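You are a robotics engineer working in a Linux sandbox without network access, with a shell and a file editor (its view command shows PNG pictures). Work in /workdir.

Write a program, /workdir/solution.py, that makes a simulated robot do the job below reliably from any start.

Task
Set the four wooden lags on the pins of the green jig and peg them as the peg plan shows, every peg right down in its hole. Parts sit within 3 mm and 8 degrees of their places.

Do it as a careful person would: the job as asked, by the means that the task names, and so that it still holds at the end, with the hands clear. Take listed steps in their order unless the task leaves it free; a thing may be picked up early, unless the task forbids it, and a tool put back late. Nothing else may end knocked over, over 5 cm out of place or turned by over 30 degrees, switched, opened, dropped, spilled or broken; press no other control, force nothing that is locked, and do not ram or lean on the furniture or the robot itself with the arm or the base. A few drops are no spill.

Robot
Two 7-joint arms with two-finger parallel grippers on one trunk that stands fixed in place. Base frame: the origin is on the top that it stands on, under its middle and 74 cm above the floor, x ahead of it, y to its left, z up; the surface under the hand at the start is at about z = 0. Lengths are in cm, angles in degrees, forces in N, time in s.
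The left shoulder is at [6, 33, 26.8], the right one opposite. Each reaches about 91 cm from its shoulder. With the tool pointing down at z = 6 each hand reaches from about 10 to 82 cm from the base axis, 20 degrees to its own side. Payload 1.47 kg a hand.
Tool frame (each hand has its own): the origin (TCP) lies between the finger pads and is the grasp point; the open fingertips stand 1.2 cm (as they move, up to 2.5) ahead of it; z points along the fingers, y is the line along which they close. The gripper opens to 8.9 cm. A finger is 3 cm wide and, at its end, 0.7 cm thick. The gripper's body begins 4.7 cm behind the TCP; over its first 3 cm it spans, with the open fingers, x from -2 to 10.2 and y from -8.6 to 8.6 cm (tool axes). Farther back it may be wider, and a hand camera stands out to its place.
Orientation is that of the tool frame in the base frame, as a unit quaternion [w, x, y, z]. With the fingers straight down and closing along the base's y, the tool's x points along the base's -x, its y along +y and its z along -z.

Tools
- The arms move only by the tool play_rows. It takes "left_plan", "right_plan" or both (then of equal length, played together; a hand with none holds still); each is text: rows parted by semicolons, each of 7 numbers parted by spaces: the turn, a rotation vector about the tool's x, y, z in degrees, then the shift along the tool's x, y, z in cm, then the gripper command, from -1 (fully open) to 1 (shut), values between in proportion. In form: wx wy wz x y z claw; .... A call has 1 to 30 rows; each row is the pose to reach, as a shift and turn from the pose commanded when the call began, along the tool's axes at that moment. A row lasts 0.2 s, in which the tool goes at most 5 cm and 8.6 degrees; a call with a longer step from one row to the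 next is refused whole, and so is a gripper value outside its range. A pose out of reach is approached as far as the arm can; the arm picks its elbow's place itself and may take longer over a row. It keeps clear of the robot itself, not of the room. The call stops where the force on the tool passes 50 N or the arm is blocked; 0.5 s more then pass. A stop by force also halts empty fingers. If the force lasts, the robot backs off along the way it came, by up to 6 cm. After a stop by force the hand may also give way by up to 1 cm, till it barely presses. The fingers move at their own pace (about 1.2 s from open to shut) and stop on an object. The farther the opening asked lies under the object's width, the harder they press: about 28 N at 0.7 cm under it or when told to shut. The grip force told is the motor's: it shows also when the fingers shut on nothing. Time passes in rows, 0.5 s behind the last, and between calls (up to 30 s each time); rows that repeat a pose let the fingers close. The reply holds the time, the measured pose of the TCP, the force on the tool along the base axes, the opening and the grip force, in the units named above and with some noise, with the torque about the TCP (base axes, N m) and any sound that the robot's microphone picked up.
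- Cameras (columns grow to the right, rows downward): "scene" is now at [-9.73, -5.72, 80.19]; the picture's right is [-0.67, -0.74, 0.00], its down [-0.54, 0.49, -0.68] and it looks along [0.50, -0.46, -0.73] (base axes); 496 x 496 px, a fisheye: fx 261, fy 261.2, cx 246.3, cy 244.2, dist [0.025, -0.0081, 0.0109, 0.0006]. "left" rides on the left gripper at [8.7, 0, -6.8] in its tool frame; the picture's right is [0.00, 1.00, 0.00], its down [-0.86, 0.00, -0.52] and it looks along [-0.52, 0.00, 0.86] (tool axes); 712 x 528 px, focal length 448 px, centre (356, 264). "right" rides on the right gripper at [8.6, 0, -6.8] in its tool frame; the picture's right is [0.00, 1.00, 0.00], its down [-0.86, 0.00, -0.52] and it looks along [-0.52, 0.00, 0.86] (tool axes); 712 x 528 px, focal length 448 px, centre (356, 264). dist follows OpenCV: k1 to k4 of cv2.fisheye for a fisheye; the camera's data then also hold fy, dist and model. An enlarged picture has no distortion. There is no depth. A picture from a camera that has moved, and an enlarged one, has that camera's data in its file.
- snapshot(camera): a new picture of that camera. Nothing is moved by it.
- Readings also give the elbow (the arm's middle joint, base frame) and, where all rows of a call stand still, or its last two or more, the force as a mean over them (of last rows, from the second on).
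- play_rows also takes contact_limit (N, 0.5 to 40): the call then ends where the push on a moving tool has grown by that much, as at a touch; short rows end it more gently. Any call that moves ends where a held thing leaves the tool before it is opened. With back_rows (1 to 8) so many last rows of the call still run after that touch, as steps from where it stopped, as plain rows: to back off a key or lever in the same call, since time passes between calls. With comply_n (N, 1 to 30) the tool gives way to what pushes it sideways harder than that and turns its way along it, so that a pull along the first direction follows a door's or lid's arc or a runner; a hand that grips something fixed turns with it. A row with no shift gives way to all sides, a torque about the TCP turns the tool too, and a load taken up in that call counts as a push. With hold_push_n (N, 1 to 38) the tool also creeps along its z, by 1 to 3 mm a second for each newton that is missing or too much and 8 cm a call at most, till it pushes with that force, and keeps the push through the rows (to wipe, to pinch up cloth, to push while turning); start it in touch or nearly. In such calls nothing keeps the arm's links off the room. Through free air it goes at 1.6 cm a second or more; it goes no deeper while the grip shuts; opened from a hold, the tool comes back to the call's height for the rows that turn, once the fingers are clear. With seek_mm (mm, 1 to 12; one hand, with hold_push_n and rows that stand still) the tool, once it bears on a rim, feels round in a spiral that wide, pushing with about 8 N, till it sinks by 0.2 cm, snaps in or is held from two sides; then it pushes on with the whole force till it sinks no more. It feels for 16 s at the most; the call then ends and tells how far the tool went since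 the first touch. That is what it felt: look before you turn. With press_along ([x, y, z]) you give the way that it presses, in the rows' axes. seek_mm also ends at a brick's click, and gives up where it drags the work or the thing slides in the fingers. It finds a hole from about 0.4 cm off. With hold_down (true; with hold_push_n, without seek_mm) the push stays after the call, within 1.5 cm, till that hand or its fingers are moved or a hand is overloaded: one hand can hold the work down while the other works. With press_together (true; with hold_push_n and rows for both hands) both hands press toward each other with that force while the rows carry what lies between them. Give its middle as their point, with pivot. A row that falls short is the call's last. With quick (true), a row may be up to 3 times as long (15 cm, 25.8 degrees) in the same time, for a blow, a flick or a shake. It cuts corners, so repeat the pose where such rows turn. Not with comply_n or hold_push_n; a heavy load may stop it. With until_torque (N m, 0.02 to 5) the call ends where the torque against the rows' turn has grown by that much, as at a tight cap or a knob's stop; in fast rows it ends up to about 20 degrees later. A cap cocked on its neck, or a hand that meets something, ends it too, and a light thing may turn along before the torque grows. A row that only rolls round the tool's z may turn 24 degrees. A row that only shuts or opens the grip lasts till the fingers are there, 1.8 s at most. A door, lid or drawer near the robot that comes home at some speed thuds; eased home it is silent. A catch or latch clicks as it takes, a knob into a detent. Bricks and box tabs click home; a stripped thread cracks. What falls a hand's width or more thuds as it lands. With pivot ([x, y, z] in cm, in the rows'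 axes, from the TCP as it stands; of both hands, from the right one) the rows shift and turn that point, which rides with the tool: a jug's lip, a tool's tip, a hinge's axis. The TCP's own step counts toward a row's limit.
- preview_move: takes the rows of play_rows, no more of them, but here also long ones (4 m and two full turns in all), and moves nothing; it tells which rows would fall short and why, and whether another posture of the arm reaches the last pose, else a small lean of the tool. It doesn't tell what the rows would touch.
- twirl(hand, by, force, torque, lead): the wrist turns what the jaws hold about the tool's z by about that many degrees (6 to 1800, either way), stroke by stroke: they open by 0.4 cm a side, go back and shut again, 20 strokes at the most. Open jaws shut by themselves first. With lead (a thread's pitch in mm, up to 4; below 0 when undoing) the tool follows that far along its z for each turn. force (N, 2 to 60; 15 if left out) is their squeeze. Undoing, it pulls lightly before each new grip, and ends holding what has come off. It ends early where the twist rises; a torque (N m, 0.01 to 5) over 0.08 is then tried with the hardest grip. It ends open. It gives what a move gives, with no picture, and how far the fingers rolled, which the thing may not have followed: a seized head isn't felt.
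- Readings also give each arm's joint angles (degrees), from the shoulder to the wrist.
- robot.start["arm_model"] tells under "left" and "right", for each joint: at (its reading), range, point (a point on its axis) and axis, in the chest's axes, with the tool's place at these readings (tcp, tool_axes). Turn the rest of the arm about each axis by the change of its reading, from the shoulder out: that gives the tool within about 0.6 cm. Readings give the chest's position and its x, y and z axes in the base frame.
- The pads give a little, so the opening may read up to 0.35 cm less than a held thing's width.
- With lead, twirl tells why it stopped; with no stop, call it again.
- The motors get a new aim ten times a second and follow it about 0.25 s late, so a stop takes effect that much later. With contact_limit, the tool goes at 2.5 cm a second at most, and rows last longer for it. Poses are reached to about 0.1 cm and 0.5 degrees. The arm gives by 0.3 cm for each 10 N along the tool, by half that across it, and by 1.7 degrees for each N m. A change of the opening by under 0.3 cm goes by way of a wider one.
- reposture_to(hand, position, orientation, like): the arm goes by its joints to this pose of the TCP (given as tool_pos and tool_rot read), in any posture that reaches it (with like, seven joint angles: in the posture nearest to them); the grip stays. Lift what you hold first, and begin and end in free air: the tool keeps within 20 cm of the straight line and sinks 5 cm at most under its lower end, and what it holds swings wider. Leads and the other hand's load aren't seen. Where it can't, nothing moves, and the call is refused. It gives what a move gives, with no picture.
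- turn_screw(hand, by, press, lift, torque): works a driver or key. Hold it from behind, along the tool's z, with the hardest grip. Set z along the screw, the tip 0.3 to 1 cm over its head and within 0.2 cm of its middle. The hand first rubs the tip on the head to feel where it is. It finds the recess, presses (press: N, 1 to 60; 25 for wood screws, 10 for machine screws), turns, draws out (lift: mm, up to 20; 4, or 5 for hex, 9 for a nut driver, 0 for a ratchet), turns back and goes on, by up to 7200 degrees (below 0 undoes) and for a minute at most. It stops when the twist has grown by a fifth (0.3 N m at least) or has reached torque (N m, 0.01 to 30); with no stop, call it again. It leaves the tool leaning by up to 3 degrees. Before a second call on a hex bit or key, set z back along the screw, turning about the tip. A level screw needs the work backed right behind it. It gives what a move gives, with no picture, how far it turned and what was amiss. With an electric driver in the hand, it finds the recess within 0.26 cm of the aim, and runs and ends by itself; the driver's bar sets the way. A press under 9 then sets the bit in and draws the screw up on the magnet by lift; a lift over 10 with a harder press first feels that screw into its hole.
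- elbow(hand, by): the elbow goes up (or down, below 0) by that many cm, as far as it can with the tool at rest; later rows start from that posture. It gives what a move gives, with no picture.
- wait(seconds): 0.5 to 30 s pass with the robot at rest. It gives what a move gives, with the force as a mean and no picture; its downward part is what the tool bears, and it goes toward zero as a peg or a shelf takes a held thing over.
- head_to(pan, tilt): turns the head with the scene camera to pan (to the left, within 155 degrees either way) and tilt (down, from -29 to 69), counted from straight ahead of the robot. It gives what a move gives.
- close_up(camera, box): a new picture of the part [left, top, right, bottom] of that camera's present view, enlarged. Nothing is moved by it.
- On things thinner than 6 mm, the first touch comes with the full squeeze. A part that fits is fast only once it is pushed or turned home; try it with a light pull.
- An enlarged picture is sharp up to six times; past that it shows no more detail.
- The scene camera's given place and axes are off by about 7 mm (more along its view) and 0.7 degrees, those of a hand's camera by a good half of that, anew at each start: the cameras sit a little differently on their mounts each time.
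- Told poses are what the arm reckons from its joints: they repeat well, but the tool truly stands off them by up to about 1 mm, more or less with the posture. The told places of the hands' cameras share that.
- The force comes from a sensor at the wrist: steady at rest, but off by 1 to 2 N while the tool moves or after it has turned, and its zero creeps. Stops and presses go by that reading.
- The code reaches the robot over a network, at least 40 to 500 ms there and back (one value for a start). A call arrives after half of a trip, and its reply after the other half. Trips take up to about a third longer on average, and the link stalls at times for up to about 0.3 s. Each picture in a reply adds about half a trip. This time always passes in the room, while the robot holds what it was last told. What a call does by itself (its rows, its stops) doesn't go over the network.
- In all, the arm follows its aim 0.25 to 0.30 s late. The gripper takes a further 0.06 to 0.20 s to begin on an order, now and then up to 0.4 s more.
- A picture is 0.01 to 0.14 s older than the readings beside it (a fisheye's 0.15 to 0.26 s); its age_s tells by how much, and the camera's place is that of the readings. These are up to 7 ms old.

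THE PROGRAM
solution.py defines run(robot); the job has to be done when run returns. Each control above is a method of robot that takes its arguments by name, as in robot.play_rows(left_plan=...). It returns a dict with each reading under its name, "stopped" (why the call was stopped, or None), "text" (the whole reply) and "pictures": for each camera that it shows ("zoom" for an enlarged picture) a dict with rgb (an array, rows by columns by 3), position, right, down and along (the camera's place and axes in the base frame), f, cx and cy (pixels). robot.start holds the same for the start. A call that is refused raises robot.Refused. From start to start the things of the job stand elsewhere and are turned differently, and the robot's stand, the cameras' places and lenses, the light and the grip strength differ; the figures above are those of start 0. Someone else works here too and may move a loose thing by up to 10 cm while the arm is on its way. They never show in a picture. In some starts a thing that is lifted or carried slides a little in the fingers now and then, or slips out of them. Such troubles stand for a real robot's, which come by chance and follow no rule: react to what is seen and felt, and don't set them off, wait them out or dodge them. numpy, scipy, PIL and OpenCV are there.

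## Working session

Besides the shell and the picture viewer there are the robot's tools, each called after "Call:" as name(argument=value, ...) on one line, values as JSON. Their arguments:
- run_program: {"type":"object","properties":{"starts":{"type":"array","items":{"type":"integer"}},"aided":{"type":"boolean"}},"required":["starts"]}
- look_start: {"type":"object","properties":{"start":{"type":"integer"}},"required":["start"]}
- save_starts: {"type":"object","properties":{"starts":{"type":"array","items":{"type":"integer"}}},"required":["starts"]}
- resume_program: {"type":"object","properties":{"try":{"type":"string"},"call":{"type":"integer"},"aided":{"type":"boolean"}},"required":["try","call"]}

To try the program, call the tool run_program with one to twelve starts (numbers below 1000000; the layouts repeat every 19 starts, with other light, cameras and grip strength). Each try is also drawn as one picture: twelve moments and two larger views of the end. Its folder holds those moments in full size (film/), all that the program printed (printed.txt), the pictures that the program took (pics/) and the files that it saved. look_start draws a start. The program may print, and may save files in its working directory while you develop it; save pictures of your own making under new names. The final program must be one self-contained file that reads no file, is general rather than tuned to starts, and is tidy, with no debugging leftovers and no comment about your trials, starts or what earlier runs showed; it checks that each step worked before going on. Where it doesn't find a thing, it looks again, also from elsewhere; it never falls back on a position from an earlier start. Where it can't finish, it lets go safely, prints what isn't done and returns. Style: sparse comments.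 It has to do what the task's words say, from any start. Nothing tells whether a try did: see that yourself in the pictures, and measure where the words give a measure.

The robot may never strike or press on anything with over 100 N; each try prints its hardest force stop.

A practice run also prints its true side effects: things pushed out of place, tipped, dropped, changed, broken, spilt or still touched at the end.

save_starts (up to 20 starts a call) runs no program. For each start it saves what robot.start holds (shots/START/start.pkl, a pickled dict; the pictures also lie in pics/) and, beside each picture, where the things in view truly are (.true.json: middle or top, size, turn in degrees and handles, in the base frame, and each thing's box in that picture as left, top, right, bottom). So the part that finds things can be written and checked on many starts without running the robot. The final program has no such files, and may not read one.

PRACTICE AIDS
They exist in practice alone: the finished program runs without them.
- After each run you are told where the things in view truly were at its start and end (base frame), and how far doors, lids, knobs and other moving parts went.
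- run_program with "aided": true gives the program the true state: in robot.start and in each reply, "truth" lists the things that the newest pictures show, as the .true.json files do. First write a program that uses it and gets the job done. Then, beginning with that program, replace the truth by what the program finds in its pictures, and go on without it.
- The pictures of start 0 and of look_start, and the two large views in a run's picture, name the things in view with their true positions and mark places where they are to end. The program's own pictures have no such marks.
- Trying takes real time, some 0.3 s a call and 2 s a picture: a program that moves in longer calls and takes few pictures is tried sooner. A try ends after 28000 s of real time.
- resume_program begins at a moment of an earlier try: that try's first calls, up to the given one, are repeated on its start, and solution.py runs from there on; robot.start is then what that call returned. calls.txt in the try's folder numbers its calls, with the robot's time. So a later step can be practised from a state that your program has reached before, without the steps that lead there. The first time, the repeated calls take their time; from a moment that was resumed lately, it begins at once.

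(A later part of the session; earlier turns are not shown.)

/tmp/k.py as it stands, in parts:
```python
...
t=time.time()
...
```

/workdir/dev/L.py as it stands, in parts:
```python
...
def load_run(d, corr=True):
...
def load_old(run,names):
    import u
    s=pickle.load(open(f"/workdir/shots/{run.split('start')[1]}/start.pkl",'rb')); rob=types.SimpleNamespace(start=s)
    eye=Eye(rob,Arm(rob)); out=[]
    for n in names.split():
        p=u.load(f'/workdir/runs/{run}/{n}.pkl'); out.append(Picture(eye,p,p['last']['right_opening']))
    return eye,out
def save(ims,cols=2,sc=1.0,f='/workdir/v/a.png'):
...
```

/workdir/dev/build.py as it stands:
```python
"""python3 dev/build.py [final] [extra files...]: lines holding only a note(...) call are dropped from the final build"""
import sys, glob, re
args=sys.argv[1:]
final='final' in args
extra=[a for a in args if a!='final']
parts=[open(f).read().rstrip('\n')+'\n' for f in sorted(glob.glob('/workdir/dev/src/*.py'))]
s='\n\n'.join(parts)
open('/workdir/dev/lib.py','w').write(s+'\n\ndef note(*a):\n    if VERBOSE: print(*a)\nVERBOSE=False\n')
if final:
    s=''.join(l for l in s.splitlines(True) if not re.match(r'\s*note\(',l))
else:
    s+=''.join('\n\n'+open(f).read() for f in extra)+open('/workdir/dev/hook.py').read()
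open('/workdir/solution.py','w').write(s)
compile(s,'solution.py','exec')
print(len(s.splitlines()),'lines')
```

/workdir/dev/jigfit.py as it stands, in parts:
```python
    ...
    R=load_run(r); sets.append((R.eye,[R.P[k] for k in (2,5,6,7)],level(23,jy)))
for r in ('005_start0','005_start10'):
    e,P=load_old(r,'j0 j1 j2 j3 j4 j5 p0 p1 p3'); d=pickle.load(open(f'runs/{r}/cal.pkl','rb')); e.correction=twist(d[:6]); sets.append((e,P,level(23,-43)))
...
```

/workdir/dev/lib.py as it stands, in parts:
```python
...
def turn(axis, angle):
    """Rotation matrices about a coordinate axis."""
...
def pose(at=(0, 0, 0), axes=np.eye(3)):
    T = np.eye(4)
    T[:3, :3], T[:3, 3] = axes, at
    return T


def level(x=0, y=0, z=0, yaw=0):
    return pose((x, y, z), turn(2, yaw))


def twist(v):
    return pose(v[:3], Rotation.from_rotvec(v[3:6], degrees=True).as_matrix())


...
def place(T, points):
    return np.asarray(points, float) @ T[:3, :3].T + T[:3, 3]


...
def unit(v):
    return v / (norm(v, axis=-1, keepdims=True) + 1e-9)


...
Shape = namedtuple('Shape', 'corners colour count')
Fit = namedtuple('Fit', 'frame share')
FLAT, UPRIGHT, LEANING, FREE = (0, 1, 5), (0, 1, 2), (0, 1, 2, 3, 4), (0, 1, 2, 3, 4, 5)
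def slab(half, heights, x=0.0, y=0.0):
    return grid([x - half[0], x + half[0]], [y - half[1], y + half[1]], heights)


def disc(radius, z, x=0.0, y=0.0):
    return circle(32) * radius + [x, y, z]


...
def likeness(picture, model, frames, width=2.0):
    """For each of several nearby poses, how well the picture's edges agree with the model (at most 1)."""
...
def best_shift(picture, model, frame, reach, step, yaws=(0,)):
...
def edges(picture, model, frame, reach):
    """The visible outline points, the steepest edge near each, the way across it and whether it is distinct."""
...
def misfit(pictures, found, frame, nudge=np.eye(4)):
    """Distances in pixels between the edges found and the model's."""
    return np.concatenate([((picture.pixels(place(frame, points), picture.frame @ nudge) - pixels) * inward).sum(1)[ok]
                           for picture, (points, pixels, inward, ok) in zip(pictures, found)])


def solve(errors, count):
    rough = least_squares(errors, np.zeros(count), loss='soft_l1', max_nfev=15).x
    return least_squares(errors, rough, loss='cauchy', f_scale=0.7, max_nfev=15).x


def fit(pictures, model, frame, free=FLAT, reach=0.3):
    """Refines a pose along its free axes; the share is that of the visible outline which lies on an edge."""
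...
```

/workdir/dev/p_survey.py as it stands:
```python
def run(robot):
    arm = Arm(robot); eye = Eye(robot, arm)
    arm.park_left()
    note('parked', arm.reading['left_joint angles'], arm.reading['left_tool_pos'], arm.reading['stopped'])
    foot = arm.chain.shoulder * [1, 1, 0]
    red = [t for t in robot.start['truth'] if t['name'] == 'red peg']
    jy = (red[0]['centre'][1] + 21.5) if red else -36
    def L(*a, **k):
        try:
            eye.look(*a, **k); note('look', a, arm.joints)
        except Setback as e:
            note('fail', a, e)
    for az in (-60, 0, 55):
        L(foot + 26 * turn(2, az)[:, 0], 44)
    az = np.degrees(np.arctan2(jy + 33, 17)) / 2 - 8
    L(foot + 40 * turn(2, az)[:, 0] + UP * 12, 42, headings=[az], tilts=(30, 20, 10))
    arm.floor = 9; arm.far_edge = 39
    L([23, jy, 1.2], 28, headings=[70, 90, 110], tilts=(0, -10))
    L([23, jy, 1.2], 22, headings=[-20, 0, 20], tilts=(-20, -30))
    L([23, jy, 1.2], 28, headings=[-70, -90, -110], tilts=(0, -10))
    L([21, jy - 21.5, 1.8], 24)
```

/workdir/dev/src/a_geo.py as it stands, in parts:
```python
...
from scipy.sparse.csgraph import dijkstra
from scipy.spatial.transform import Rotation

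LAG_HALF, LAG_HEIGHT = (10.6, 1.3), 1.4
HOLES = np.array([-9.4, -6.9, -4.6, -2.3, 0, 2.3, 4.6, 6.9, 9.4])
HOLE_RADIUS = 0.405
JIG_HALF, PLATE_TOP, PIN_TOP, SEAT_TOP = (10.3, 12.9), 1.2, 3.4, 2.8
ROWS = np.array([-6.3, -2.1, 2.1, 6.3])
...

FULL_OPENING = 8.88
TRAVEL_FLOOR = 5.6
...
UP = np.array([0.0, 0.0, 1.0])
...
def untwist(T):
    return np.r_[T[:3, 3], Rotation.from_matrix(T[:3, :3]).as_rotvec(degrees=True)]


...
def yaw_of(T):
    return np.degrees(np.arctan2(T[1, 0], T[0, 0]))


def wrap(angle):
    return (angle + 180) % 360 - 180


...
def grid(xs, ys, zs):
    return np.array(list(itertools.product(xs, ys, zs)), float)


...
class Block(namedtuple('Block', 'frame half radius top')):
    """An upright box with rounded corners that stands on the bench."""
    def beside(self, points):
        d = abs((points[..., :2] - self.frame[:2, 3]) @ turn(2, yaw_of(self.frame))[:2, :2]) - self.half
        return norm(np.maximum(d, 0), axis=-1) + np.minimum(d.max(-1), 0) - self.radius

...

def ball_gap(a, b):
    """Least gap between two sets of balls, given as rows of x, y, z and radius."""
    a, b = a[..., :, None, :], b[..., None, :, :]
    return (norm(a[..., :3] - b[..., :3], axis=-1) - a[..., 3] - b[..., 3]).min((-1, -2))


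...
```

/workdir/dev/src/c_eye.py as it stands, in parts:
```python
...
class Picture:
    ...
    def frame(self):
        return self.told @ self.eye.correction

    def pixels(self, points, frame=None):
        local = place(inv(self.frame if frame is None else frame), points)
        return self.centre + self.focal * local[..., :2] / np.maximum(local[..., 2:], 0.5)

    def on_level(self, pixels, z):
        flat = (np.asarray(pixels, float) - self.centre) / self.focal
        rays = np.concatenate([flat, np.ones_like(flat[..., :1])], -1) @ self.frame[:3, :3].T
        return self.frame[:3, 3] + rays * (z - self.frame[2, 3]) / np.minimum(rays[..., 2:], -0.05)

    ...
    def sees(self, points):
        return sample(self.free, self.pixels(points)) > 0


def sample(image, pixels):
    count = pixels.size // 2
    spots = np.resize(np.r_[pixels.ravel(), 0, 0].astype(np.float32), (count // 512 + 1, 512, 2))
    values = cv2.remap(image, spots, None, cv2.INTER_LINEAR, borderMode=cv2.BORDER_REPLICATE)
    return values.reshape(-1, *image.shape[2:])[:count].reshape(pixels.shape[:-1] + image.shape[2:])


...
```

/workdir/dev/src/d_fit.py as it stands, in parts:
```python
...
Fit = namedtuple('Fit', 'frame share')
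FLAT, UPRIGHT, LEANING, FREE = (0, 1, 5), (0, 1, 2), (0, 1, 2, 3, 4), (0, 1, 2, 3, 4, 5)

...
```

```bash
cd /workdir && python3 - <<'E'
import sys; sys.path.insert(0,'dev')
from L import *
def quads(p):
    r,g,b=cv2.GaussianBlur(p.rgb,(0,0),.8).transpose(2,0,1)
    m=((g>1.1*r)&(g>1.08*b)).astype(np.uint8)
    cs,_=cv2.findContours(m,cv2.RETR_EXTERNAL,cv2.CHAIN_APPROX_NONE)
    out=[]
    for c in cs:
        h=cv2.convexHull(c)
        if cv2.contourArea(h)<8000: continue
        q=cv2.approxPolyDP(h,.03*cv2.arcLength(h,True),True)[:,0].astype(float)
        if len(q)==4:
            pts=c[:,0].astype(np.float32); L=[]
            for a,b_ in zip(q,np.roll(q,-1,0)):
                d=unit(b_-a); near=pts[abs((pts-a)@[d[1],-d[0]])<5]
                vx,vy,x,y=cv2.fitLine(near,cv2.DIST_HUBER,0,.01,.01).ravel(); L.append(np.cross([x,y,1],[vx,vy,0]))
            q=np.cross(L,np.roll(L,1,0)); out.append(q[:,:2]/q[:,2:])
    return out,m
ims=[]
for r,c in (('008_start0',[-0.102,-0.382,0.935,0.009,-0.285,-0.064]),('008_start1',[0.139,-0.091,0.27,-0.403,-0.148,-0.154])):
    R=load_run(r); R.eye.correction=twist(np.array(c)); p=R.P[4]; qs,m=quads(p); q=min(qs,key=lambda q:q[:,1].mean()); q=np.roll(q,-np.argmin(q.sum(1)),0); print(q.ravel())
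    H=cv2.getPerspectiveTransform(q.astype(np.float32),np.float32([[100,100],[600,100],[600,500],[100,500]]))
    ims.append(cv2.warpPerspective(p.rgb,H,(850,600)))
    def res(v):
        T=level(v[0],v[1],v[2],v[3])@pose(axes=turn(1,-v[4])); P=np.array([[1,1,0],[1,-1,0],[-1,-1,0],[-1,1,0]])*[v[5]/2,15.5,0]
        return (p.pixels(place(T,P))-q).ravel()
    s=least_squares(res,[48,-40,13,0,55,24]); print(s.x,s.fun)
    print([t for t in (p.truth or []) if 'peg' not in t['name'] or 'plan' in t['name']][-2:])
save(ims,2)
E
grep -l "plan\|card" shots/*/pics/*.true.json | head -3
```

```text
[ 39.524 210.89  455.556  26.788 465.064 233.368 205.412 359.268]
[ 47.861 -46.09   14.388   2.68   60.404  22.754] [ 0.099  0.069  0.014 -0.133 -0.056  0.12  -0.126 -0.029]
[{'name': 'dobby lag', 'centre': [33.9, -24.4, 0.7], 'size': [21.2, 2.6, 1.4], 'yaw': -72.0, 'tilt': 0, 'foot_top_z': [0.0, 1.4]}, {'name': 'peg plan', 'centre': [50.7, -49.5, 13.3], 'size': [42.0, 19.3, 26.5], 'yaw': -87.0, 'tilt': 0, 'foot_top_z': [0.0, 26.5]}]
[ 14.711 135.387 468.387 149.132 423.759 324.122 173.2   315.233]
[ 47.346 -31.175  10.427  -9.216  69.233  30.266] [ 1.28   1.422  4.071 -1.278 -7.494 -1.351 -2.467  1.099]
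[{'name': 'dobby lag', 'centre': [30.5, -5.8, 0.7], 'size': [21.2, 2.6, 1.4], 'yaw': -94.0, 'tilt': 0, 'foot_top_z': [0.0, 1.4]}, {'name': 'peg plan', 'centre': [49.1, -34.5, 13.3], 'size': [42.0, 19.3, 26.5], 'yaw': -100.0, 'tilt': 0, 'foot_top_z': [0.0, 26.5]}]
```

View /workdir/v/a.png

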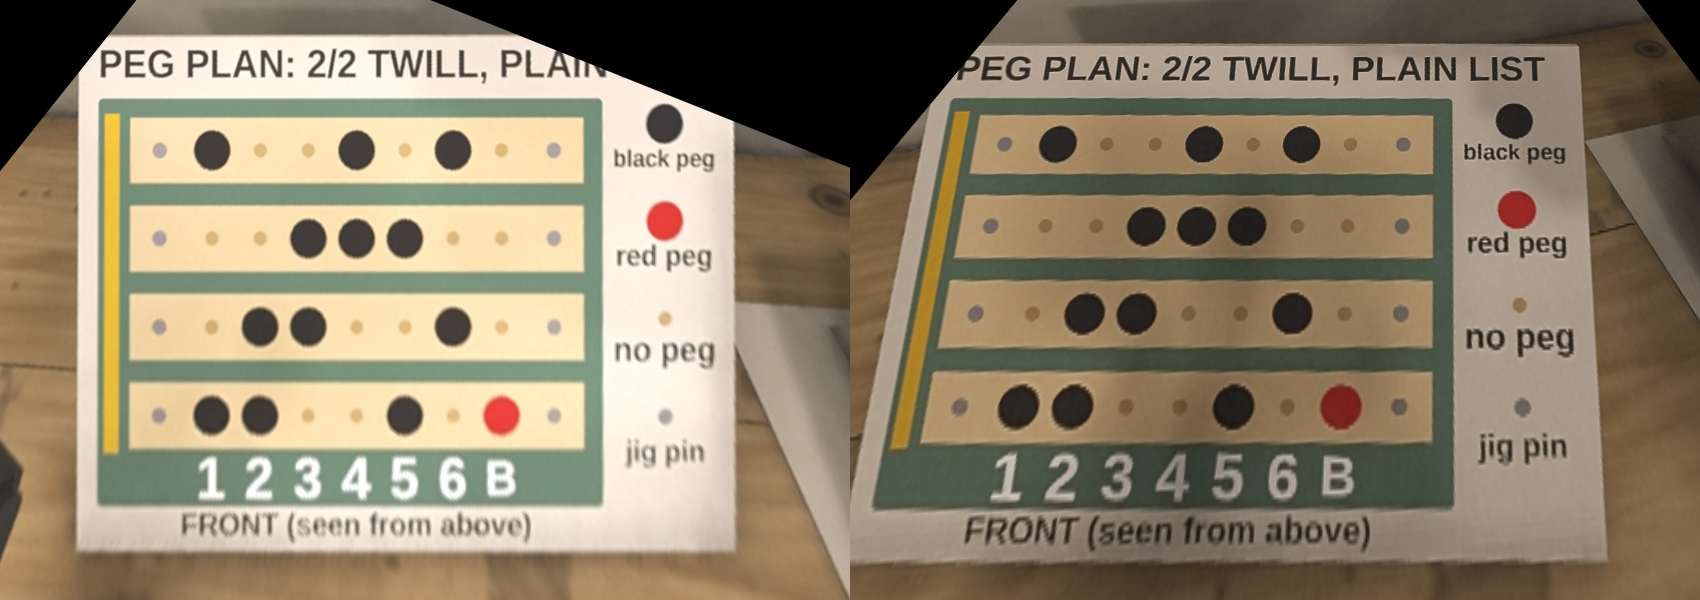

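```bash
cd /workdir && python3 - <<'E'
s=open('/workdir/dev/src/a_geo.py').read()
a=s.index('JIG_HALF, PLATE_TOP'); b=s.index('FULL_OPENING')
s=s[:a]+'''JIG_HALF, PLATE_TOP, PIN_TOP, SEAT_TOP = (9.9, 12.42), 1.13, 3.37, 3.0
ROWS = np.array([-6.3, -2.1, 2.1, 6.3])
STRIPE_AT, STRIPE_HALF = 11.71, (7.82, 0.51)
RACK_HALF, RACK_TOP = (9.8, 5.8), 1.8
PEG_RADIUS, HEAD, SHANK = 0.65, 2.0, 1.3
PANEL_HALF, PLAN_ROWS, PLAN_COLUMNS = (11.78, 16.05), np.linspace(-6.67, 8.8, 4), np.linspace(8.83, -9.67, 7)

'''+s[b:]
s=s.replace("from scipy.spatial.transform","from scipy.spatial import cKDTree\nfrom scipy.spatial.transform")
s=s.replace('''def ball_gap(''','''class Wedge(namedtuple('Wedge', 'block face')):
    """What lies of a block behind a sloping face."""

    def gap(self, points):
        return np.maximum(self.block.gap(points), place(inv(self.face), points[..., :3])[..., 2])


def ball_gap(''')
open('/workdir/dev/src/a_geo.py','w').write(s)
E
cat > dev/src/e_find.py <<'E'
# Finding things

LIGHT, DARK, COOL, GREY, DIM = (1, 0, 0), (-1, 0, 0), (-1, 0, 1), (1, -1.7, 0.7), (0, -1, 0)
JIG_RIM = ([Shape(slab(STRIPE_HALF, [PLATE_TOP], y=STRIPE_AT), LIGHT, 80),
            Shape(slab(JIG_HALF, [0.05, PLATE_TOP - 0.05]), COOL, 120)]
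           + [Shape(disc(0.36, z, x, y), LIGHT, 14) for x, y, z in slab((9.07, 11.57), [1.3])])
JIG = (JIG_RIM + [Shape(slab((8.13, 0.745), [PLATE_TOP, 1.6], y=y), GREY, 40) for y in HOLES[[0, -1]]]
       + [Shape(disc(0.283, z, x, y), LIGHT, 12) for x, y, z in grid(ROWS, HOLES[[0, -1]], [PIN_TOP])])
LAG_HOLES = [Shape(disc(HOLE_RADIUS, 0, x), DARK, 16) for x in HOLES]
LAG = [Shape(slab(LAG_HALF, [0]), LIGHT, 100)] + LAG_HOLES
RACK = [Shape(slab(RACK_HALF, [0, RACK_TOP]), COOL, 100)]
RACK_HOLES = grid(np.linspace(-8, 8, 5), [-4, 0, 4], [RACK_TOP])
PEG_HEAD = [Shape(np.vstack([disc(0.53, 0), disc(PEG_RADIUS, -0.35), disc(PEG_RADIUS, -HEAD)]), DIM, 40)]
PLAN = ([Shape(slab(PANEL_HALF, [0]), DARK, 120), Shape(slab((10, 0.47), [0], 1, 15.2), LIGHT, 30)]
        + [Shape(slab((1.93, 14.5), [0], x, -0.45), LIGHT, 50) for x in PLAN_ROWS])


def tints(picture):
    """How yellow, how green and how warm each pixel is."""
    r, g, b = cv2.GaussianBlur(picture.rgb, (0, 0), 0.9).transpose(2, 0, 1) + 3
    return (g - b) / (g + b), (g - np.maximum(r, b)) / (g + r), (r - b) / (r + b)


def patches(mask, area):
    contours, _ = cv2.findContours(mask.astype(np.uint8), cv2.RETR_LIST, cv2.CHAIN_APPROX_NONE)
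    return [contour[:, 0] for contour in contours if cv2.contourArea(contour) > area]


def rectangle(picture, contour, z):
    """The frame, length and width of the level rectangle round a patch."""
    (x, y), (a, b), angle = cv2.minAreaRect(picture.on_level(contour, z)[:, :2].astype(np.float32))
    return level(x, y, 0, angle + 90 * (a < b)), max(a, b), min(a, b)


def find_jig(picture):
    yellow = tints(picture)[0] * picture.free
    for limit in (0.45, 0.37, 0.52, 0.3):
        for contour in patches(yellow > limit, 150):
            stripe, length, width = rectangle(picture, contour, PLATE_TOP)
            if not (6 < length < 17.5 and 0.5 < width < 1.7):
                continue
            for end, yaw in itertools.product((1, -1), (0, 180)):
                guess = stripe @ level(end * (STRIPE_HALF[0] - length / 2), yaw=yaw) @ level(y=-STRIPE_AT)
                guess = best_shift(picture, JIG_RIM, guess, 0.6, 0.2)
                if guess.share > 0.4:
                    return fit([picture], JIG, guess.frame, reach=0.5).frame
    return None


def find_rack(picture):
    _, green, warm = tints(picture)
    found = []
    for limit in np.median(warm) * np.array([0.3, 0.45, 0.6, 0.75]) if np.median(warm) > 0.25 else (0.1, 0.15, 0.2, 0.25):
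        grey = cv2.morphologyEx(((warm < limit) & (green < 0.03)) * picture.free, cv2.MORPH_OPEN, np.ones((5, 5)))
        for contour in patches(grey, 5000):
            guess, length, width = rectangle(picture, contour, RACK_TOP)
            if abs(length - 2 * RACK_HALF[0]) < 2 and abs(width - 2 * RACK_HALF[1]) < 2:
                found.append(fit([picture], RACK, guess, reach=0.9))
    best = max(found, key=lambda f: f.share, default=Fit(None, 0))
    return best.frame if best.share > 0.55 else None


def find_card(picture):
    """The pose of the plan's green panel: x up its face, y to the left."""
    yellow, green, _ = tints(picture)
    corners = np.array([(1, 1, 0), (1, -1, 0), (-1, -1, 0), (-1, 1, 0)]) * np.r_[PANEL_HALF, 0]
    for green_limit, yellow_limit in ((0.03, 0.45), (0.0, 0.38), (0.06, 0.52)):
        mask = ((green > green_limit) | (yellow > yellow_limit)) * picture.free
        for contour in patches(cv2.morphologyEx(mask, cv2.MORPH_CLOSE, np.ones((5, 5))), 4000):
            hull = cv2.convexHull(contour)
            quad = cv2.approxPolyDP(hull, 0.03 * cv2.arcLength(hull, True), True)[:, 0]
            for first in range(4 * (len(quad) == 4)):
                rays = (np.roll(quad, first, 0) - picture.centre) / picture.focal
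                _, spin, shift = cv2.solvePnP(corners, rays, np.eye(3), None)
                guess = picture.frame @ pose(shift.ravel(), cv2.Rodrigues(spin)[0])
                if abs(guess[2, 1]) < 0.3 and guess[2, 0] > 0.5 and 5 < guess[2, 3] < 25:
                    card = fit([picture], PLAN, guess, FREE, 1.2)
                    if card.share > 0.7:
                        return card.frame
    return None


def read_plan(picture, card):
    """The colour wanted in each hole, by row from the front and column from the stripe."""
    plan = {}
    for (row, x), (column, y) in itertools.product(enumerate(PLAN_ROWS), enumerate(PLAN_COLUMNS)):
        spots = place(card, np.vstack([disc(0.75, 0, x, y), slab((1.45, 0.8), [0], x, y)]))
        if not picture.sees(spots).all():
            return None
        colours = sample(picture.rgb, picture.pixels(spots))
        red, green, _ = np.median(colours[:-4], axis=0) / np.median(colours[-4:], axis=0)
        if green < 0.65:
            plan[row, column] = 'red' if red > 1.5 * green else 'black'
    return plan


def card_wedge(card):
    foot = level(card[0, 3], card[1, 3], 0, yaw_of(card))
    return Wedge(Block(foot @ level(2.4, -3.6), (9.7, 21), 0, 26.5), card)


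def hole_spots(picture, z):
    """Places on a level where the picture has a dark spot as big as a lag's hole."""
    size = HOLE_RADIUS * picture.focal / (picture.frame[2, 3] - z)
    image = np.log(cv2.GaussianBlur(picture.rgb[..., 0], (0, 0), 0.3 * size) + 10)
    window = np.ones((2 * int(1.4 * size) + 1,) * 2, np.uint8)
    depth = cv2.GaussianBlur(cv2.morphologyEx(image, cv2.MORPH_BLACKHAT, window), (0, 0), 0.6 * size)
    peaks = (depth == cv2.dilate(depth, window)) & (depth > 0.22) & (picture.free > 0)
    return picture.on_level(np.argwhere(peaks)[:, ::-1], z)


def find_lags(picture, z=LAG_HEIGHT, least=7):
    spots = hole_spots(picture, z)
    tree, guesses, found = cKDTree(spots), [], []
    for a, b in spots[tree.query_pairs(9.8, output_type='ndarray')]:
        if norm(b - a) > 8.7 and tree.query(np.linspace(a, b, 5))[0].max() < 0.3:
            for shift in HOLES[2:7]:
                guess = level(*(a + b) / 2, np.degrees(np.arctan2(*(b - a)[1::-1]))) @ level(shift)
                holes = place(guess, grid(HOLES, [0], [0]))
                gaps, seen = tree.query(holes)[0], picture.sees(holes)
                if (gaps < 0.4).sum() >= least:
                    guesses.append((np.where(gaps < 0.4, 1 - gaps, -1.0 * seen).sum(), guess))
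    for _, guess in sorted(guesses, key=lambda g: -g[0])[:60]:
        if all(lag_block(other).beside(guess[:3, 3]) > 0 for other in found):
            lag = fit([picture], LAG, guess)
            if lag.share > 0.5 and likeness(picture, LAG_HOLES, [lag.frame])[0] > 0.6:
                found.append(lag.frame)
    return found


def lag_block(frame):
    return Block(frame, LAG_HALF, 0, frame[2, 3] + LAG_HALF[0] * abs(frame[2, 0]))


def peg_colour(picture, frame):
    red, green, _ = np.median(sample(picture.rgb, picture.pixels(place(frame, disc(0.3, -1)))), axis=0)
    return 'red' if red > 1.7 * green + 10 else 'black'


def calibrate(pictures, jig):
    """Finds how the camera really sits on the hand, from views of the jig; returns the jig's pose."""
    eye = pictures[0].eye
    for window in (0.7, 0.35, 0.15, 0.1):
        found = [edges(picture, JIG, jig, window) for picture in pictures]

        def errors(v):
            doubt = untwist(eye.correction @ twist(v[:6])) * [0.5, 0.5, 0.2, 0.6, 0.6, 0.9]
            return np.r_[misfit(pictures, found, jig @ level(v[6], v[7], 0, v[8]), twist(v[:6])), np.tile(doubt, 100)]

        step = solve(errors, 9)
        eye.correction, jig = eye.correction @ twist(step[:6]), jig @ level(step[6], step[7], 0, step[8])
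    return fit(pictures, JIG, jig, reach=0.15)

E
python3 dev/build.py dev/p_survey.py
cat > dev/t_find.py <<'E'
import sys,time; sys.path.insert(0,'dev')
from L import *
def S(F): return None if F is None else '(%.2f %.2f %.2f %.1f)'%(*F[:3,3],yaw_of(F))
for r in sys.argv[1:]:
    R=load_run(r); P=[R.P[k] for k in range(1,R.n+1)]; t=time.process_time()
    J=[find_jig(p) for p in P]; print(r,'jig',[S(j) for j in J],'%.2f'%(time.process_time()-t)); t=time.process_time()
    j=calibrate([P[k] for k in (1,4,5,6)],[j for j in J if j is not None][0]); print(S(j.frame),j.share,untwist(R.eye.correction),'%.2f'%(time.process_time()-t)); t=time.process_time()
    K=[find_rack(p) for p in P]; print('rack',[S(k) for k in K],'%.2f'%(time.process_time()-t)); t=time.process_time()
    for p in P:
        c=find_card(p)
        if c is not None: print('card',S(c),np.degrees(np.arcsin(c[2,:2])),S(card_wedge(c).block.frame),read_plan(p,c))
    print('%.2f'%(time.process_time()-t)); t=time.process_time()
    for p in P[:4]: print('lags',[S(l) for l in find_lags(p)])
    print('%.2f'%(time.process_time()-t))
    k=K[-1]
    for p in (P[0],P[-1]): print(np.array([best_shift(p,PEG_HEAD,k@pose(h+UP*2),.2,.05).share for h in RACK_HOLES]).round(2))
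    print([S(fit([P[0],P[-1]],PEG_HEAD,k@pose(h+UP*2),UPRIGHT).frame) for h in RACK_HOLES[[1,3,7,11,13]]])
E
python3 dev/t_find.py 008_start0 008_start1 008_start2
```

```text
845 lines
008_start0 jig ['(23.20 -42.24 0.00 -0.1)', '(22.38 -42.51 0.00 -0.4)', '(22.43 -43.17 0.00 -0.1)', '(22.40 -19.47 0.00 179.6)', '(24.95 -19.70 0.00 -179.9)', '(22.02 -42.79 0.00 0.0)', '(23.01 -18.79 0.00 180.0)', None] 0.26
(22.96 -42.46 0.00 -0.2) 0.5462130937098845 [-0.024  0.307  0.931  0.226 -0.056  0.061] 0.52
rack [None, None, None, None, None, None, None, None] 0.40
card (47.57 -46.11 13.23 3.0) [60.131 -0.247] (50.15 -49.58 0.00 3.0) {(0, 0): 'black', (0, 1): 'black', (0, 4): 'black', (0, 6): 'red', (1, 1): 'black', (1, 2): 'black', (1, 5): 'black', (2, 2): 'black', (2, 3): 'black', (2, 4): 'black', (3, 0): 'black', (3, 3): 'black', (3, 5): 'black'}
0.26
lags []
lags ['(33.91 -23.86 1.40 107.4)', '(8.31 -15.18 1.40 95.8)', '(25.76 -17.70 1.40 88.6)']
lags ['(33.47 -23.95 1.40 107.5)', '(17.74 -13.53 1.40 86.6)', '(25.29 -17.80 1.40 88.8)', '(7.86 -15.31 1.40 95.8)']
lags []
0.50Traceback (most recent call last):
  File "/workdir/dev/t_find.py", line 16, in <module>
    for p in (P[0],P[-1]): print(np.array([best_shift(p,PEG_HEAD,k@pose(h+UP*2),.2,.05).share for h in RACK_HOLES]).round(2))
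                                                                 ~^~~~~~~~~~~~~
ValueError: matmul: Input operand 0 does not have enough dimensions (has 0, gufunc core with signature (n?,k),(k,m?)->(n?,m?) requires 1)
```

```bash
cd /workdir && python3 - <<'E'
s=open('/workdir/dev/src/e_find.py').read()
a=s.index('def find_jig'); b=s.index('def find_rack')
s=s[:a]+'''def best_of(fits, least):
    best = max(fits, key=lambda f: f.share, default=Fit(None, 0))
    return best.frame if best.share > least else None


def find_jig(picture):
    yellow = tints(picture)[0] * picture.free
    for limit in (0.45, 0.37, 0.52, 0.3):
        guesses = []
        for contour in patches(yellow > limit, 150):
            stripe, length, width = rectangle(picture, contour, PLATE_TOP)
            if 6 < length < 17.5 and 0.5 < width < 1.7:
                guesses += [stripe @ level(end * (STRIPE_HALF[0] - length / 2), yaw=yaw) @ level(y=-STRIPE_AT)
                            for end in (1, -1) for yaw in (0, 180)]
        guess = best_of([best_shift(picture, JIG_RIM, guess, 0.6, 0.2) for guess in guesses], 0.4)
        if guess is not None:
            jig = fit([picture], JIG, guess, RAISED, 0.6)
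            if jig.share > 0.55:
                return level(*jig.frame[:2, 3], 0, yaw_of(jig.frame))
    return None


'''+s[b:]
a=s.index('def calibrate')
s=s[:a]+'''def calibrate(pictures, jig):
    """Finds how the camera really sits on the hand, from views of the jig; returns the jig's fit."""
    eye = pictures[0].eye
    frames = [fit([p], JIG, best_shift(p, JIG_RIM, jig, 2, 0.2, (-1, 0, 1)).frame, FREE, 0.5).frame for p in pictures]
    for _ in range(3):
        found = [edges(picture, JIG, frame, 0.12) for picture, frame in zip(pictures, frames)]

        def errors(v):
            doubt = untwist(eye.correction @ twist(v[:6])) * [0.5, 0.5, 0.2, 0.6, 0.6, 0.9]
            return np.r_[misfit(pictures, found, jig @ level(v[6], v[7], 0, v[8]), twist(v[:6])), np.tile(doubt, 100)]

        step = solve(errors, 9)
        eye.correction, jig = eye.correction @ twist(step[:6]), jig @ level(step[6], step[7], 0, step[8])
        frames = [jig] * len(pictures)
    return fit(pictures, JIG, jig, reach=0.15)
'''
open('/workdir/dev/src/e_find.py','w').write(s)
s=open('/workdir/dev/src/d_fit.py').read()
s=s.replace("FLAT, UPRIGHT, LEANING, FREE = (0, 1, 5), (0, 1, 2), (0, 1, 2, 3, 4), (0, 1, 2, 3, 4, 5)","FLAT, RAISED, UPRIGHT, FREE = (0, 1, 5), (0, 1, 2, 5), (0, 1, 2), (0, 1, 2, 3, 4, 5)")
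open('/workdir/dev/src/d_fit.py','w').write(s)
E
python3 dev/build.py dev/p_survey.py; python3 - <<'E'
import sys; sys.path.insert(0,'dev')
from L import *
ims=[]
e,old=load_old('005_start10','j6')
for p in [load_run('008_start0').P[1],load_run('008_start2').P[1],old[0]]:
    y,g,w=tints(p); ims+=[p.rgb,cv2.applyColorMap(np.clip(w*400+40,0,255).astype(np.uint8),cv2.COLORMAP_JET)[...,::-1],cv2.applyColorMap(np.clip(g*600+128,0,255).astype(np.uint8),cv2.COLORMAP_JET)[...,::-1]]
    for limit in (.1,.15,.2,.25):
        grey = cv2.morphologyEx(((w < limit) & (g < 0.03)) * p.free, cv2.MORPH_OPEN, np.ones((5, 5)))
        print(limit,[np.round(rectangle(p,c,1.8)[1:],1).tolist() for c in patches(grey,5000)])
save(ims,3,.6)
E
```

```text
854 lines
0.1 [[33.5, 2.5], [18.5, 9.2], [20.3, 12.2], [22.2, 13.6]]
0.15 [[33.7, 2.6], [18.5, 9.3], [20.4, 12.3], [18.3, 17.0]]
0.2 [[33.8, 2.7], [18.6, 9.4], [20.5, 12.5], [22.4, 15.3]]
0.25 [[34.4, 3.3], [23.2, 4.1], [71.7, 32.5]]
0.1 [[20.0, 12.0], [17.3, 12.5]]
0.15 [[20.2, 12.2], [15.1, 14.8]]
0.2 [[12.9, 10.7], [20.4, 12.6], [16.6, 15.5]]
0.25 [[13.0, 10.8], [21.1, 16.1], [19.8, 15.0]]
0.1 [[20.2, 12.1], [17.1, 4.5]]
0.15 [[20.3, 15.3], [17.1, 4.5]]
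0.2 [[20.4, 15.3], [17.1, 4.5], [9.0, 2.3]]
0.25 [[7.6, 7.0], [17.1, 4.5], [23.1, 20.9]]
```

View /workdir/v/a.png

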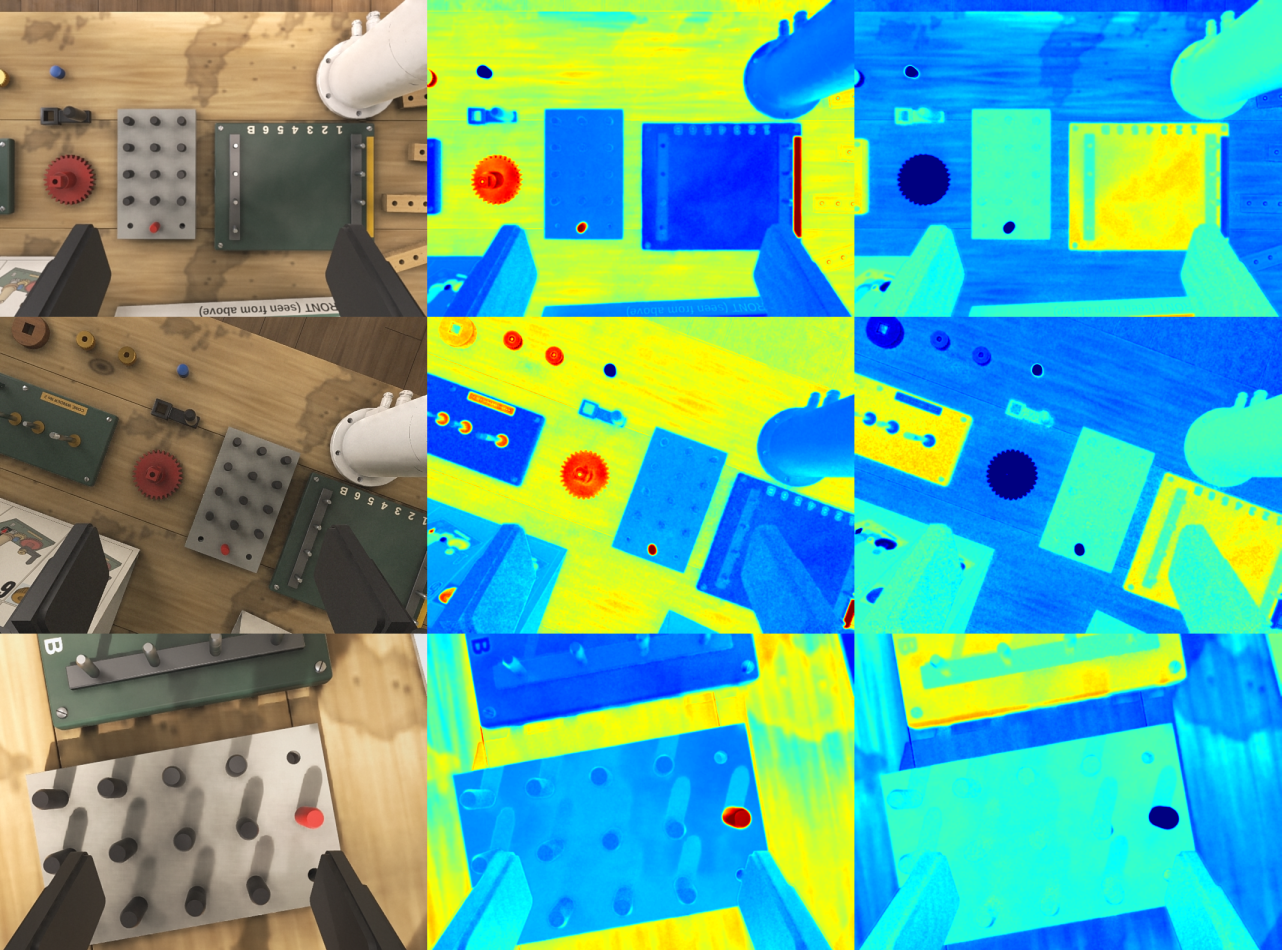

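```bash
cd /workdir && sed -i 's/RACK_HALF, RACK_TOP = (9.8, 5.8), 1.8/RACK_HALF, RACK_TOP = (10.0, 6.0), 1.8/' dev/src/a_geo.py && python3 - <<'E'
s=open('/workdir/dev/src/e_find.py').read()
s=s.replace("for limit in np.median(warm) * np.array([0.3, 0.45, 0.6, 0.75]) if np.median(warm) > 0.25 else (0.1, 0.15, 0.2, 0.25):","for limit in (0.06, 0.11, 0.16, 0.21, 0.26):")
s=s.replace("(-1, 0, 0), (-1, 0, 1),","(-1, 0, 0), (-1, 0, 1.15),").replace("fit([picture], RACK, guess, reach=0.9)","fit([picture], RACK, guess, RAISED, 0.9)")
s=s.replace('''    best = max(found, key=lambda f: f.share, default=Fit(None, 0))
    return best.frame if best.share > 0.55 else None
''','''    rack = best_of(found, 0.55)
    return None if rack is None else levelled(rack, 0)
''').replace("return level(*jig.frame[:2, 3], 0, yaw_of(jig.frame))","return levelled(jig.frame, 0)").replace("foot = level(card[0, 3], card[1, 3], 0, yaw_of(card))\n    return Wedge(Block(foot @","return Wedge(Block(levelled(card, 0) @")
open('/workdir/dev/src/e_find.py','w').write(s)
s=open('/workdir/dev/src/a_geo.py').read()
s=s.replace('''def wrap(''','''def levelled(T, z):
    return level(T[0, 3], T[1, 3], z, yaw_of(T))


def wrap(''')
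open('/workdir/dev/src/a_geo.py','w').write(s)
E
python3 dev/build.py dev/p_survey.py; python3 dev/t_find.py 008_start0 008_start1 008_start2 | cut -c1-260
```

```text
857 lines
008_start0 jig [None, '(22.87 -42.54 0.00 -0.1)', '(22.52 -42.72 0.00 -0.1)', None, None, None, None, None] 0.63
(22.94 -43.06 0.00 -0.1) 0.8775113415424498 [-0.113 -0.357  0.933  0.051 -0.268 -0.051] 0.78
rack ['(20.97 -64.60 0.00 -0.0)', None, None, None, None, None, None, '(20.91 -64.59 0.00 180.0)'] 0.51
card (48.15 -46.09 13.33 2.7) [60.057 -0.   ] (50.71 -49.57 0.00 2.7) {(0, 0): 'black', (0, 1): 'black', (0, 4): 'black', (0, 6): 'red', (1, 1): 'black', (1, 2): 'black', (1, 5): 'black', (2, 2): 'black', (2, 3): 'black', (2, 4): 'black', (3, 0): 'black', (3, 
0.25
lags []
lags ['(33.84 -24.44 1.40 107.5)', '(8.27 -15.85 1.40 95.9)', '(25.67 -18.30 1.40 88.7)']
lags ['(33.82 -24.41 1.40 107.6)', '(18.08 -14.02 1.40 86.7)', '(25.63 -18.28 1.40 88.8)', '(8.22 -15.81 1.40 95.9)']
lags []
0.51
[0.32 0.93 0.28 0.96 0.98 0.99 0.97 0.98 0.99 0.97 0.98 0.99 0.98 0.99 0.99]
[0.23 0.76 0.22 0.89 0.94 0.96 0.93 0.97 0.95 0.97 0.97 0.97 0.98 0.98 0.98]
['(29.03 -64.59 3.32 180.0)', '(24.93 -60.57 3.58 180.0)', '(20.90 -64.58 3.63 180.0)', '(16.92 -68.56 3.77 180.0)', '(12.93 -64.57 3.73 180.0)']
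008_start1 jig [None, '(23.01 -33.26 0.00 0.0)', '(23.12 -33.20 0.00 0.0)', '(23.47 -33.15 0.00 -0.1)', '(23.02 -32.93 0.00 -0.0)', '(23.29 -32.94 0.00 0.3)', '(23.17 -33.18 0.00 0.0)', None] 0.31
(23.10 -33.07 0.00 0.1) 0.8637715645449138 [ 0.161 -0.101  0.25  -0.415 -0.194 -0.104] 0.71
rack ['(21.08 -54.57 0.00 0.1)', None, None, None, None, None, None, '(21.08 -54.64 0.00 0.2)'] 0.27
card (47.49 -30.70 13.41 -9.6) [60.161 -0.115] (49.26 -34.65 0.00 -9.6) {(0, 0): 'black', (0, 1): 'black', (0, 4): 'black', (0, 6): 'red', (1, 1): 'black', (1, 2): 'black', (1, 5): 'black', (2, 2): 'black', (2, 3): 'black', (2, 4): 'black', (3, 0): 'black', (3
0.26
lags []
lags ['(11.25 -11.09 1.40 82.4)', '(30.21 -10.45 1.40 86.7)']
lags ['(24.65 -4.15 1.40 90.7)', '(30.52 -5.78 1.40 86.6)', '(19.01 -6.17 1.40 93.0)', '(11.29 -10.99 1.40 82.3)']
lags []
0.17
[0.99 0.99 0.99 0.99 0.98 0.98 0.98 0.96 0.94 0.97 0.94 0.94 0.33 0.85 0.31]
[0.99 0.99 0.99 0.98 0.98 0.98 0.96 0.98 0.92 0.97 0.97 0.88 0.22 0.83 0.23]
['(13.04 -54.65 3.63 0.2)', '(17.09 -58.63 3.77 0.2)', '(21.08 -54.62 3.72 0.2)', '(25.20 -50.48 2.91 0.2)', '(29.20 -54.60 3.36 0.2)']
008_start2 jig [None, '(23.12 -28.38 0.00 -0.3)', '(23.15 -28.23 0.00 -0.3)', '(23.39 -4.93 0.00 179.4)', '(22.83 -27.99 0.00 -0.3)', None, None, None] 0.42
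(22.97 -28.15 0.00 0.4) 0.8385131017672152 [-0.102  0.133  0.389 -0.024  0.478 -0.629] 0.65
rack ['(21.01 -49.59 0.00 0.4)', '(21.11 -49.66 0.00 0.4)', None, '(44.12 -70.11 0.00 0.3)', None, None, None, '(20.97 -49.63 0.00 0.3)'] 0.35
card (46.94 -19.56 13.20 -4.5) [59.776 -0.227] (49.05 -23.34 0.00 -4.5) {(0, 0): 'black', (0, 1): 'black', (0, 4): 'black', (0, 6): 'red', (1, 1): 'black', (1, 2): 'black', (1, 5): 'black', (2, 2): 'black', (2, 3): 'black', (2, 4): 'black', (3, 0): 'black', (3
0.20
lags []
lags []
lags ['(23.76 -2.48 1.40 91.3)', '(29.36 2.42 1.40 91.1)', '(7.96 -5.42 1.40 86.4)', '(18.04 -0.36 1.40 85.0)']
lags []
1.09
[0.98 0.98 0.97 0.98 0.94 0.96 0.95 0.95 0.95 0.93 0.93 0.97 0.3  0.93 0.29]
[0.98 0.98 0.97 0.96 0.94 0.95 0.93 0.96 0.87 0.92 0.91 0.86 0.23 0.84 0.23]
['(13.02 -49.67 3.84 0.3)', '(17.03 -53.62 3.84 0.3)', '(20.98 -49.64 3.80 0.3)', '(25.00 -45.56 3.46 0.3)', '(28.99 -49.56 3.66 0.3)']
```

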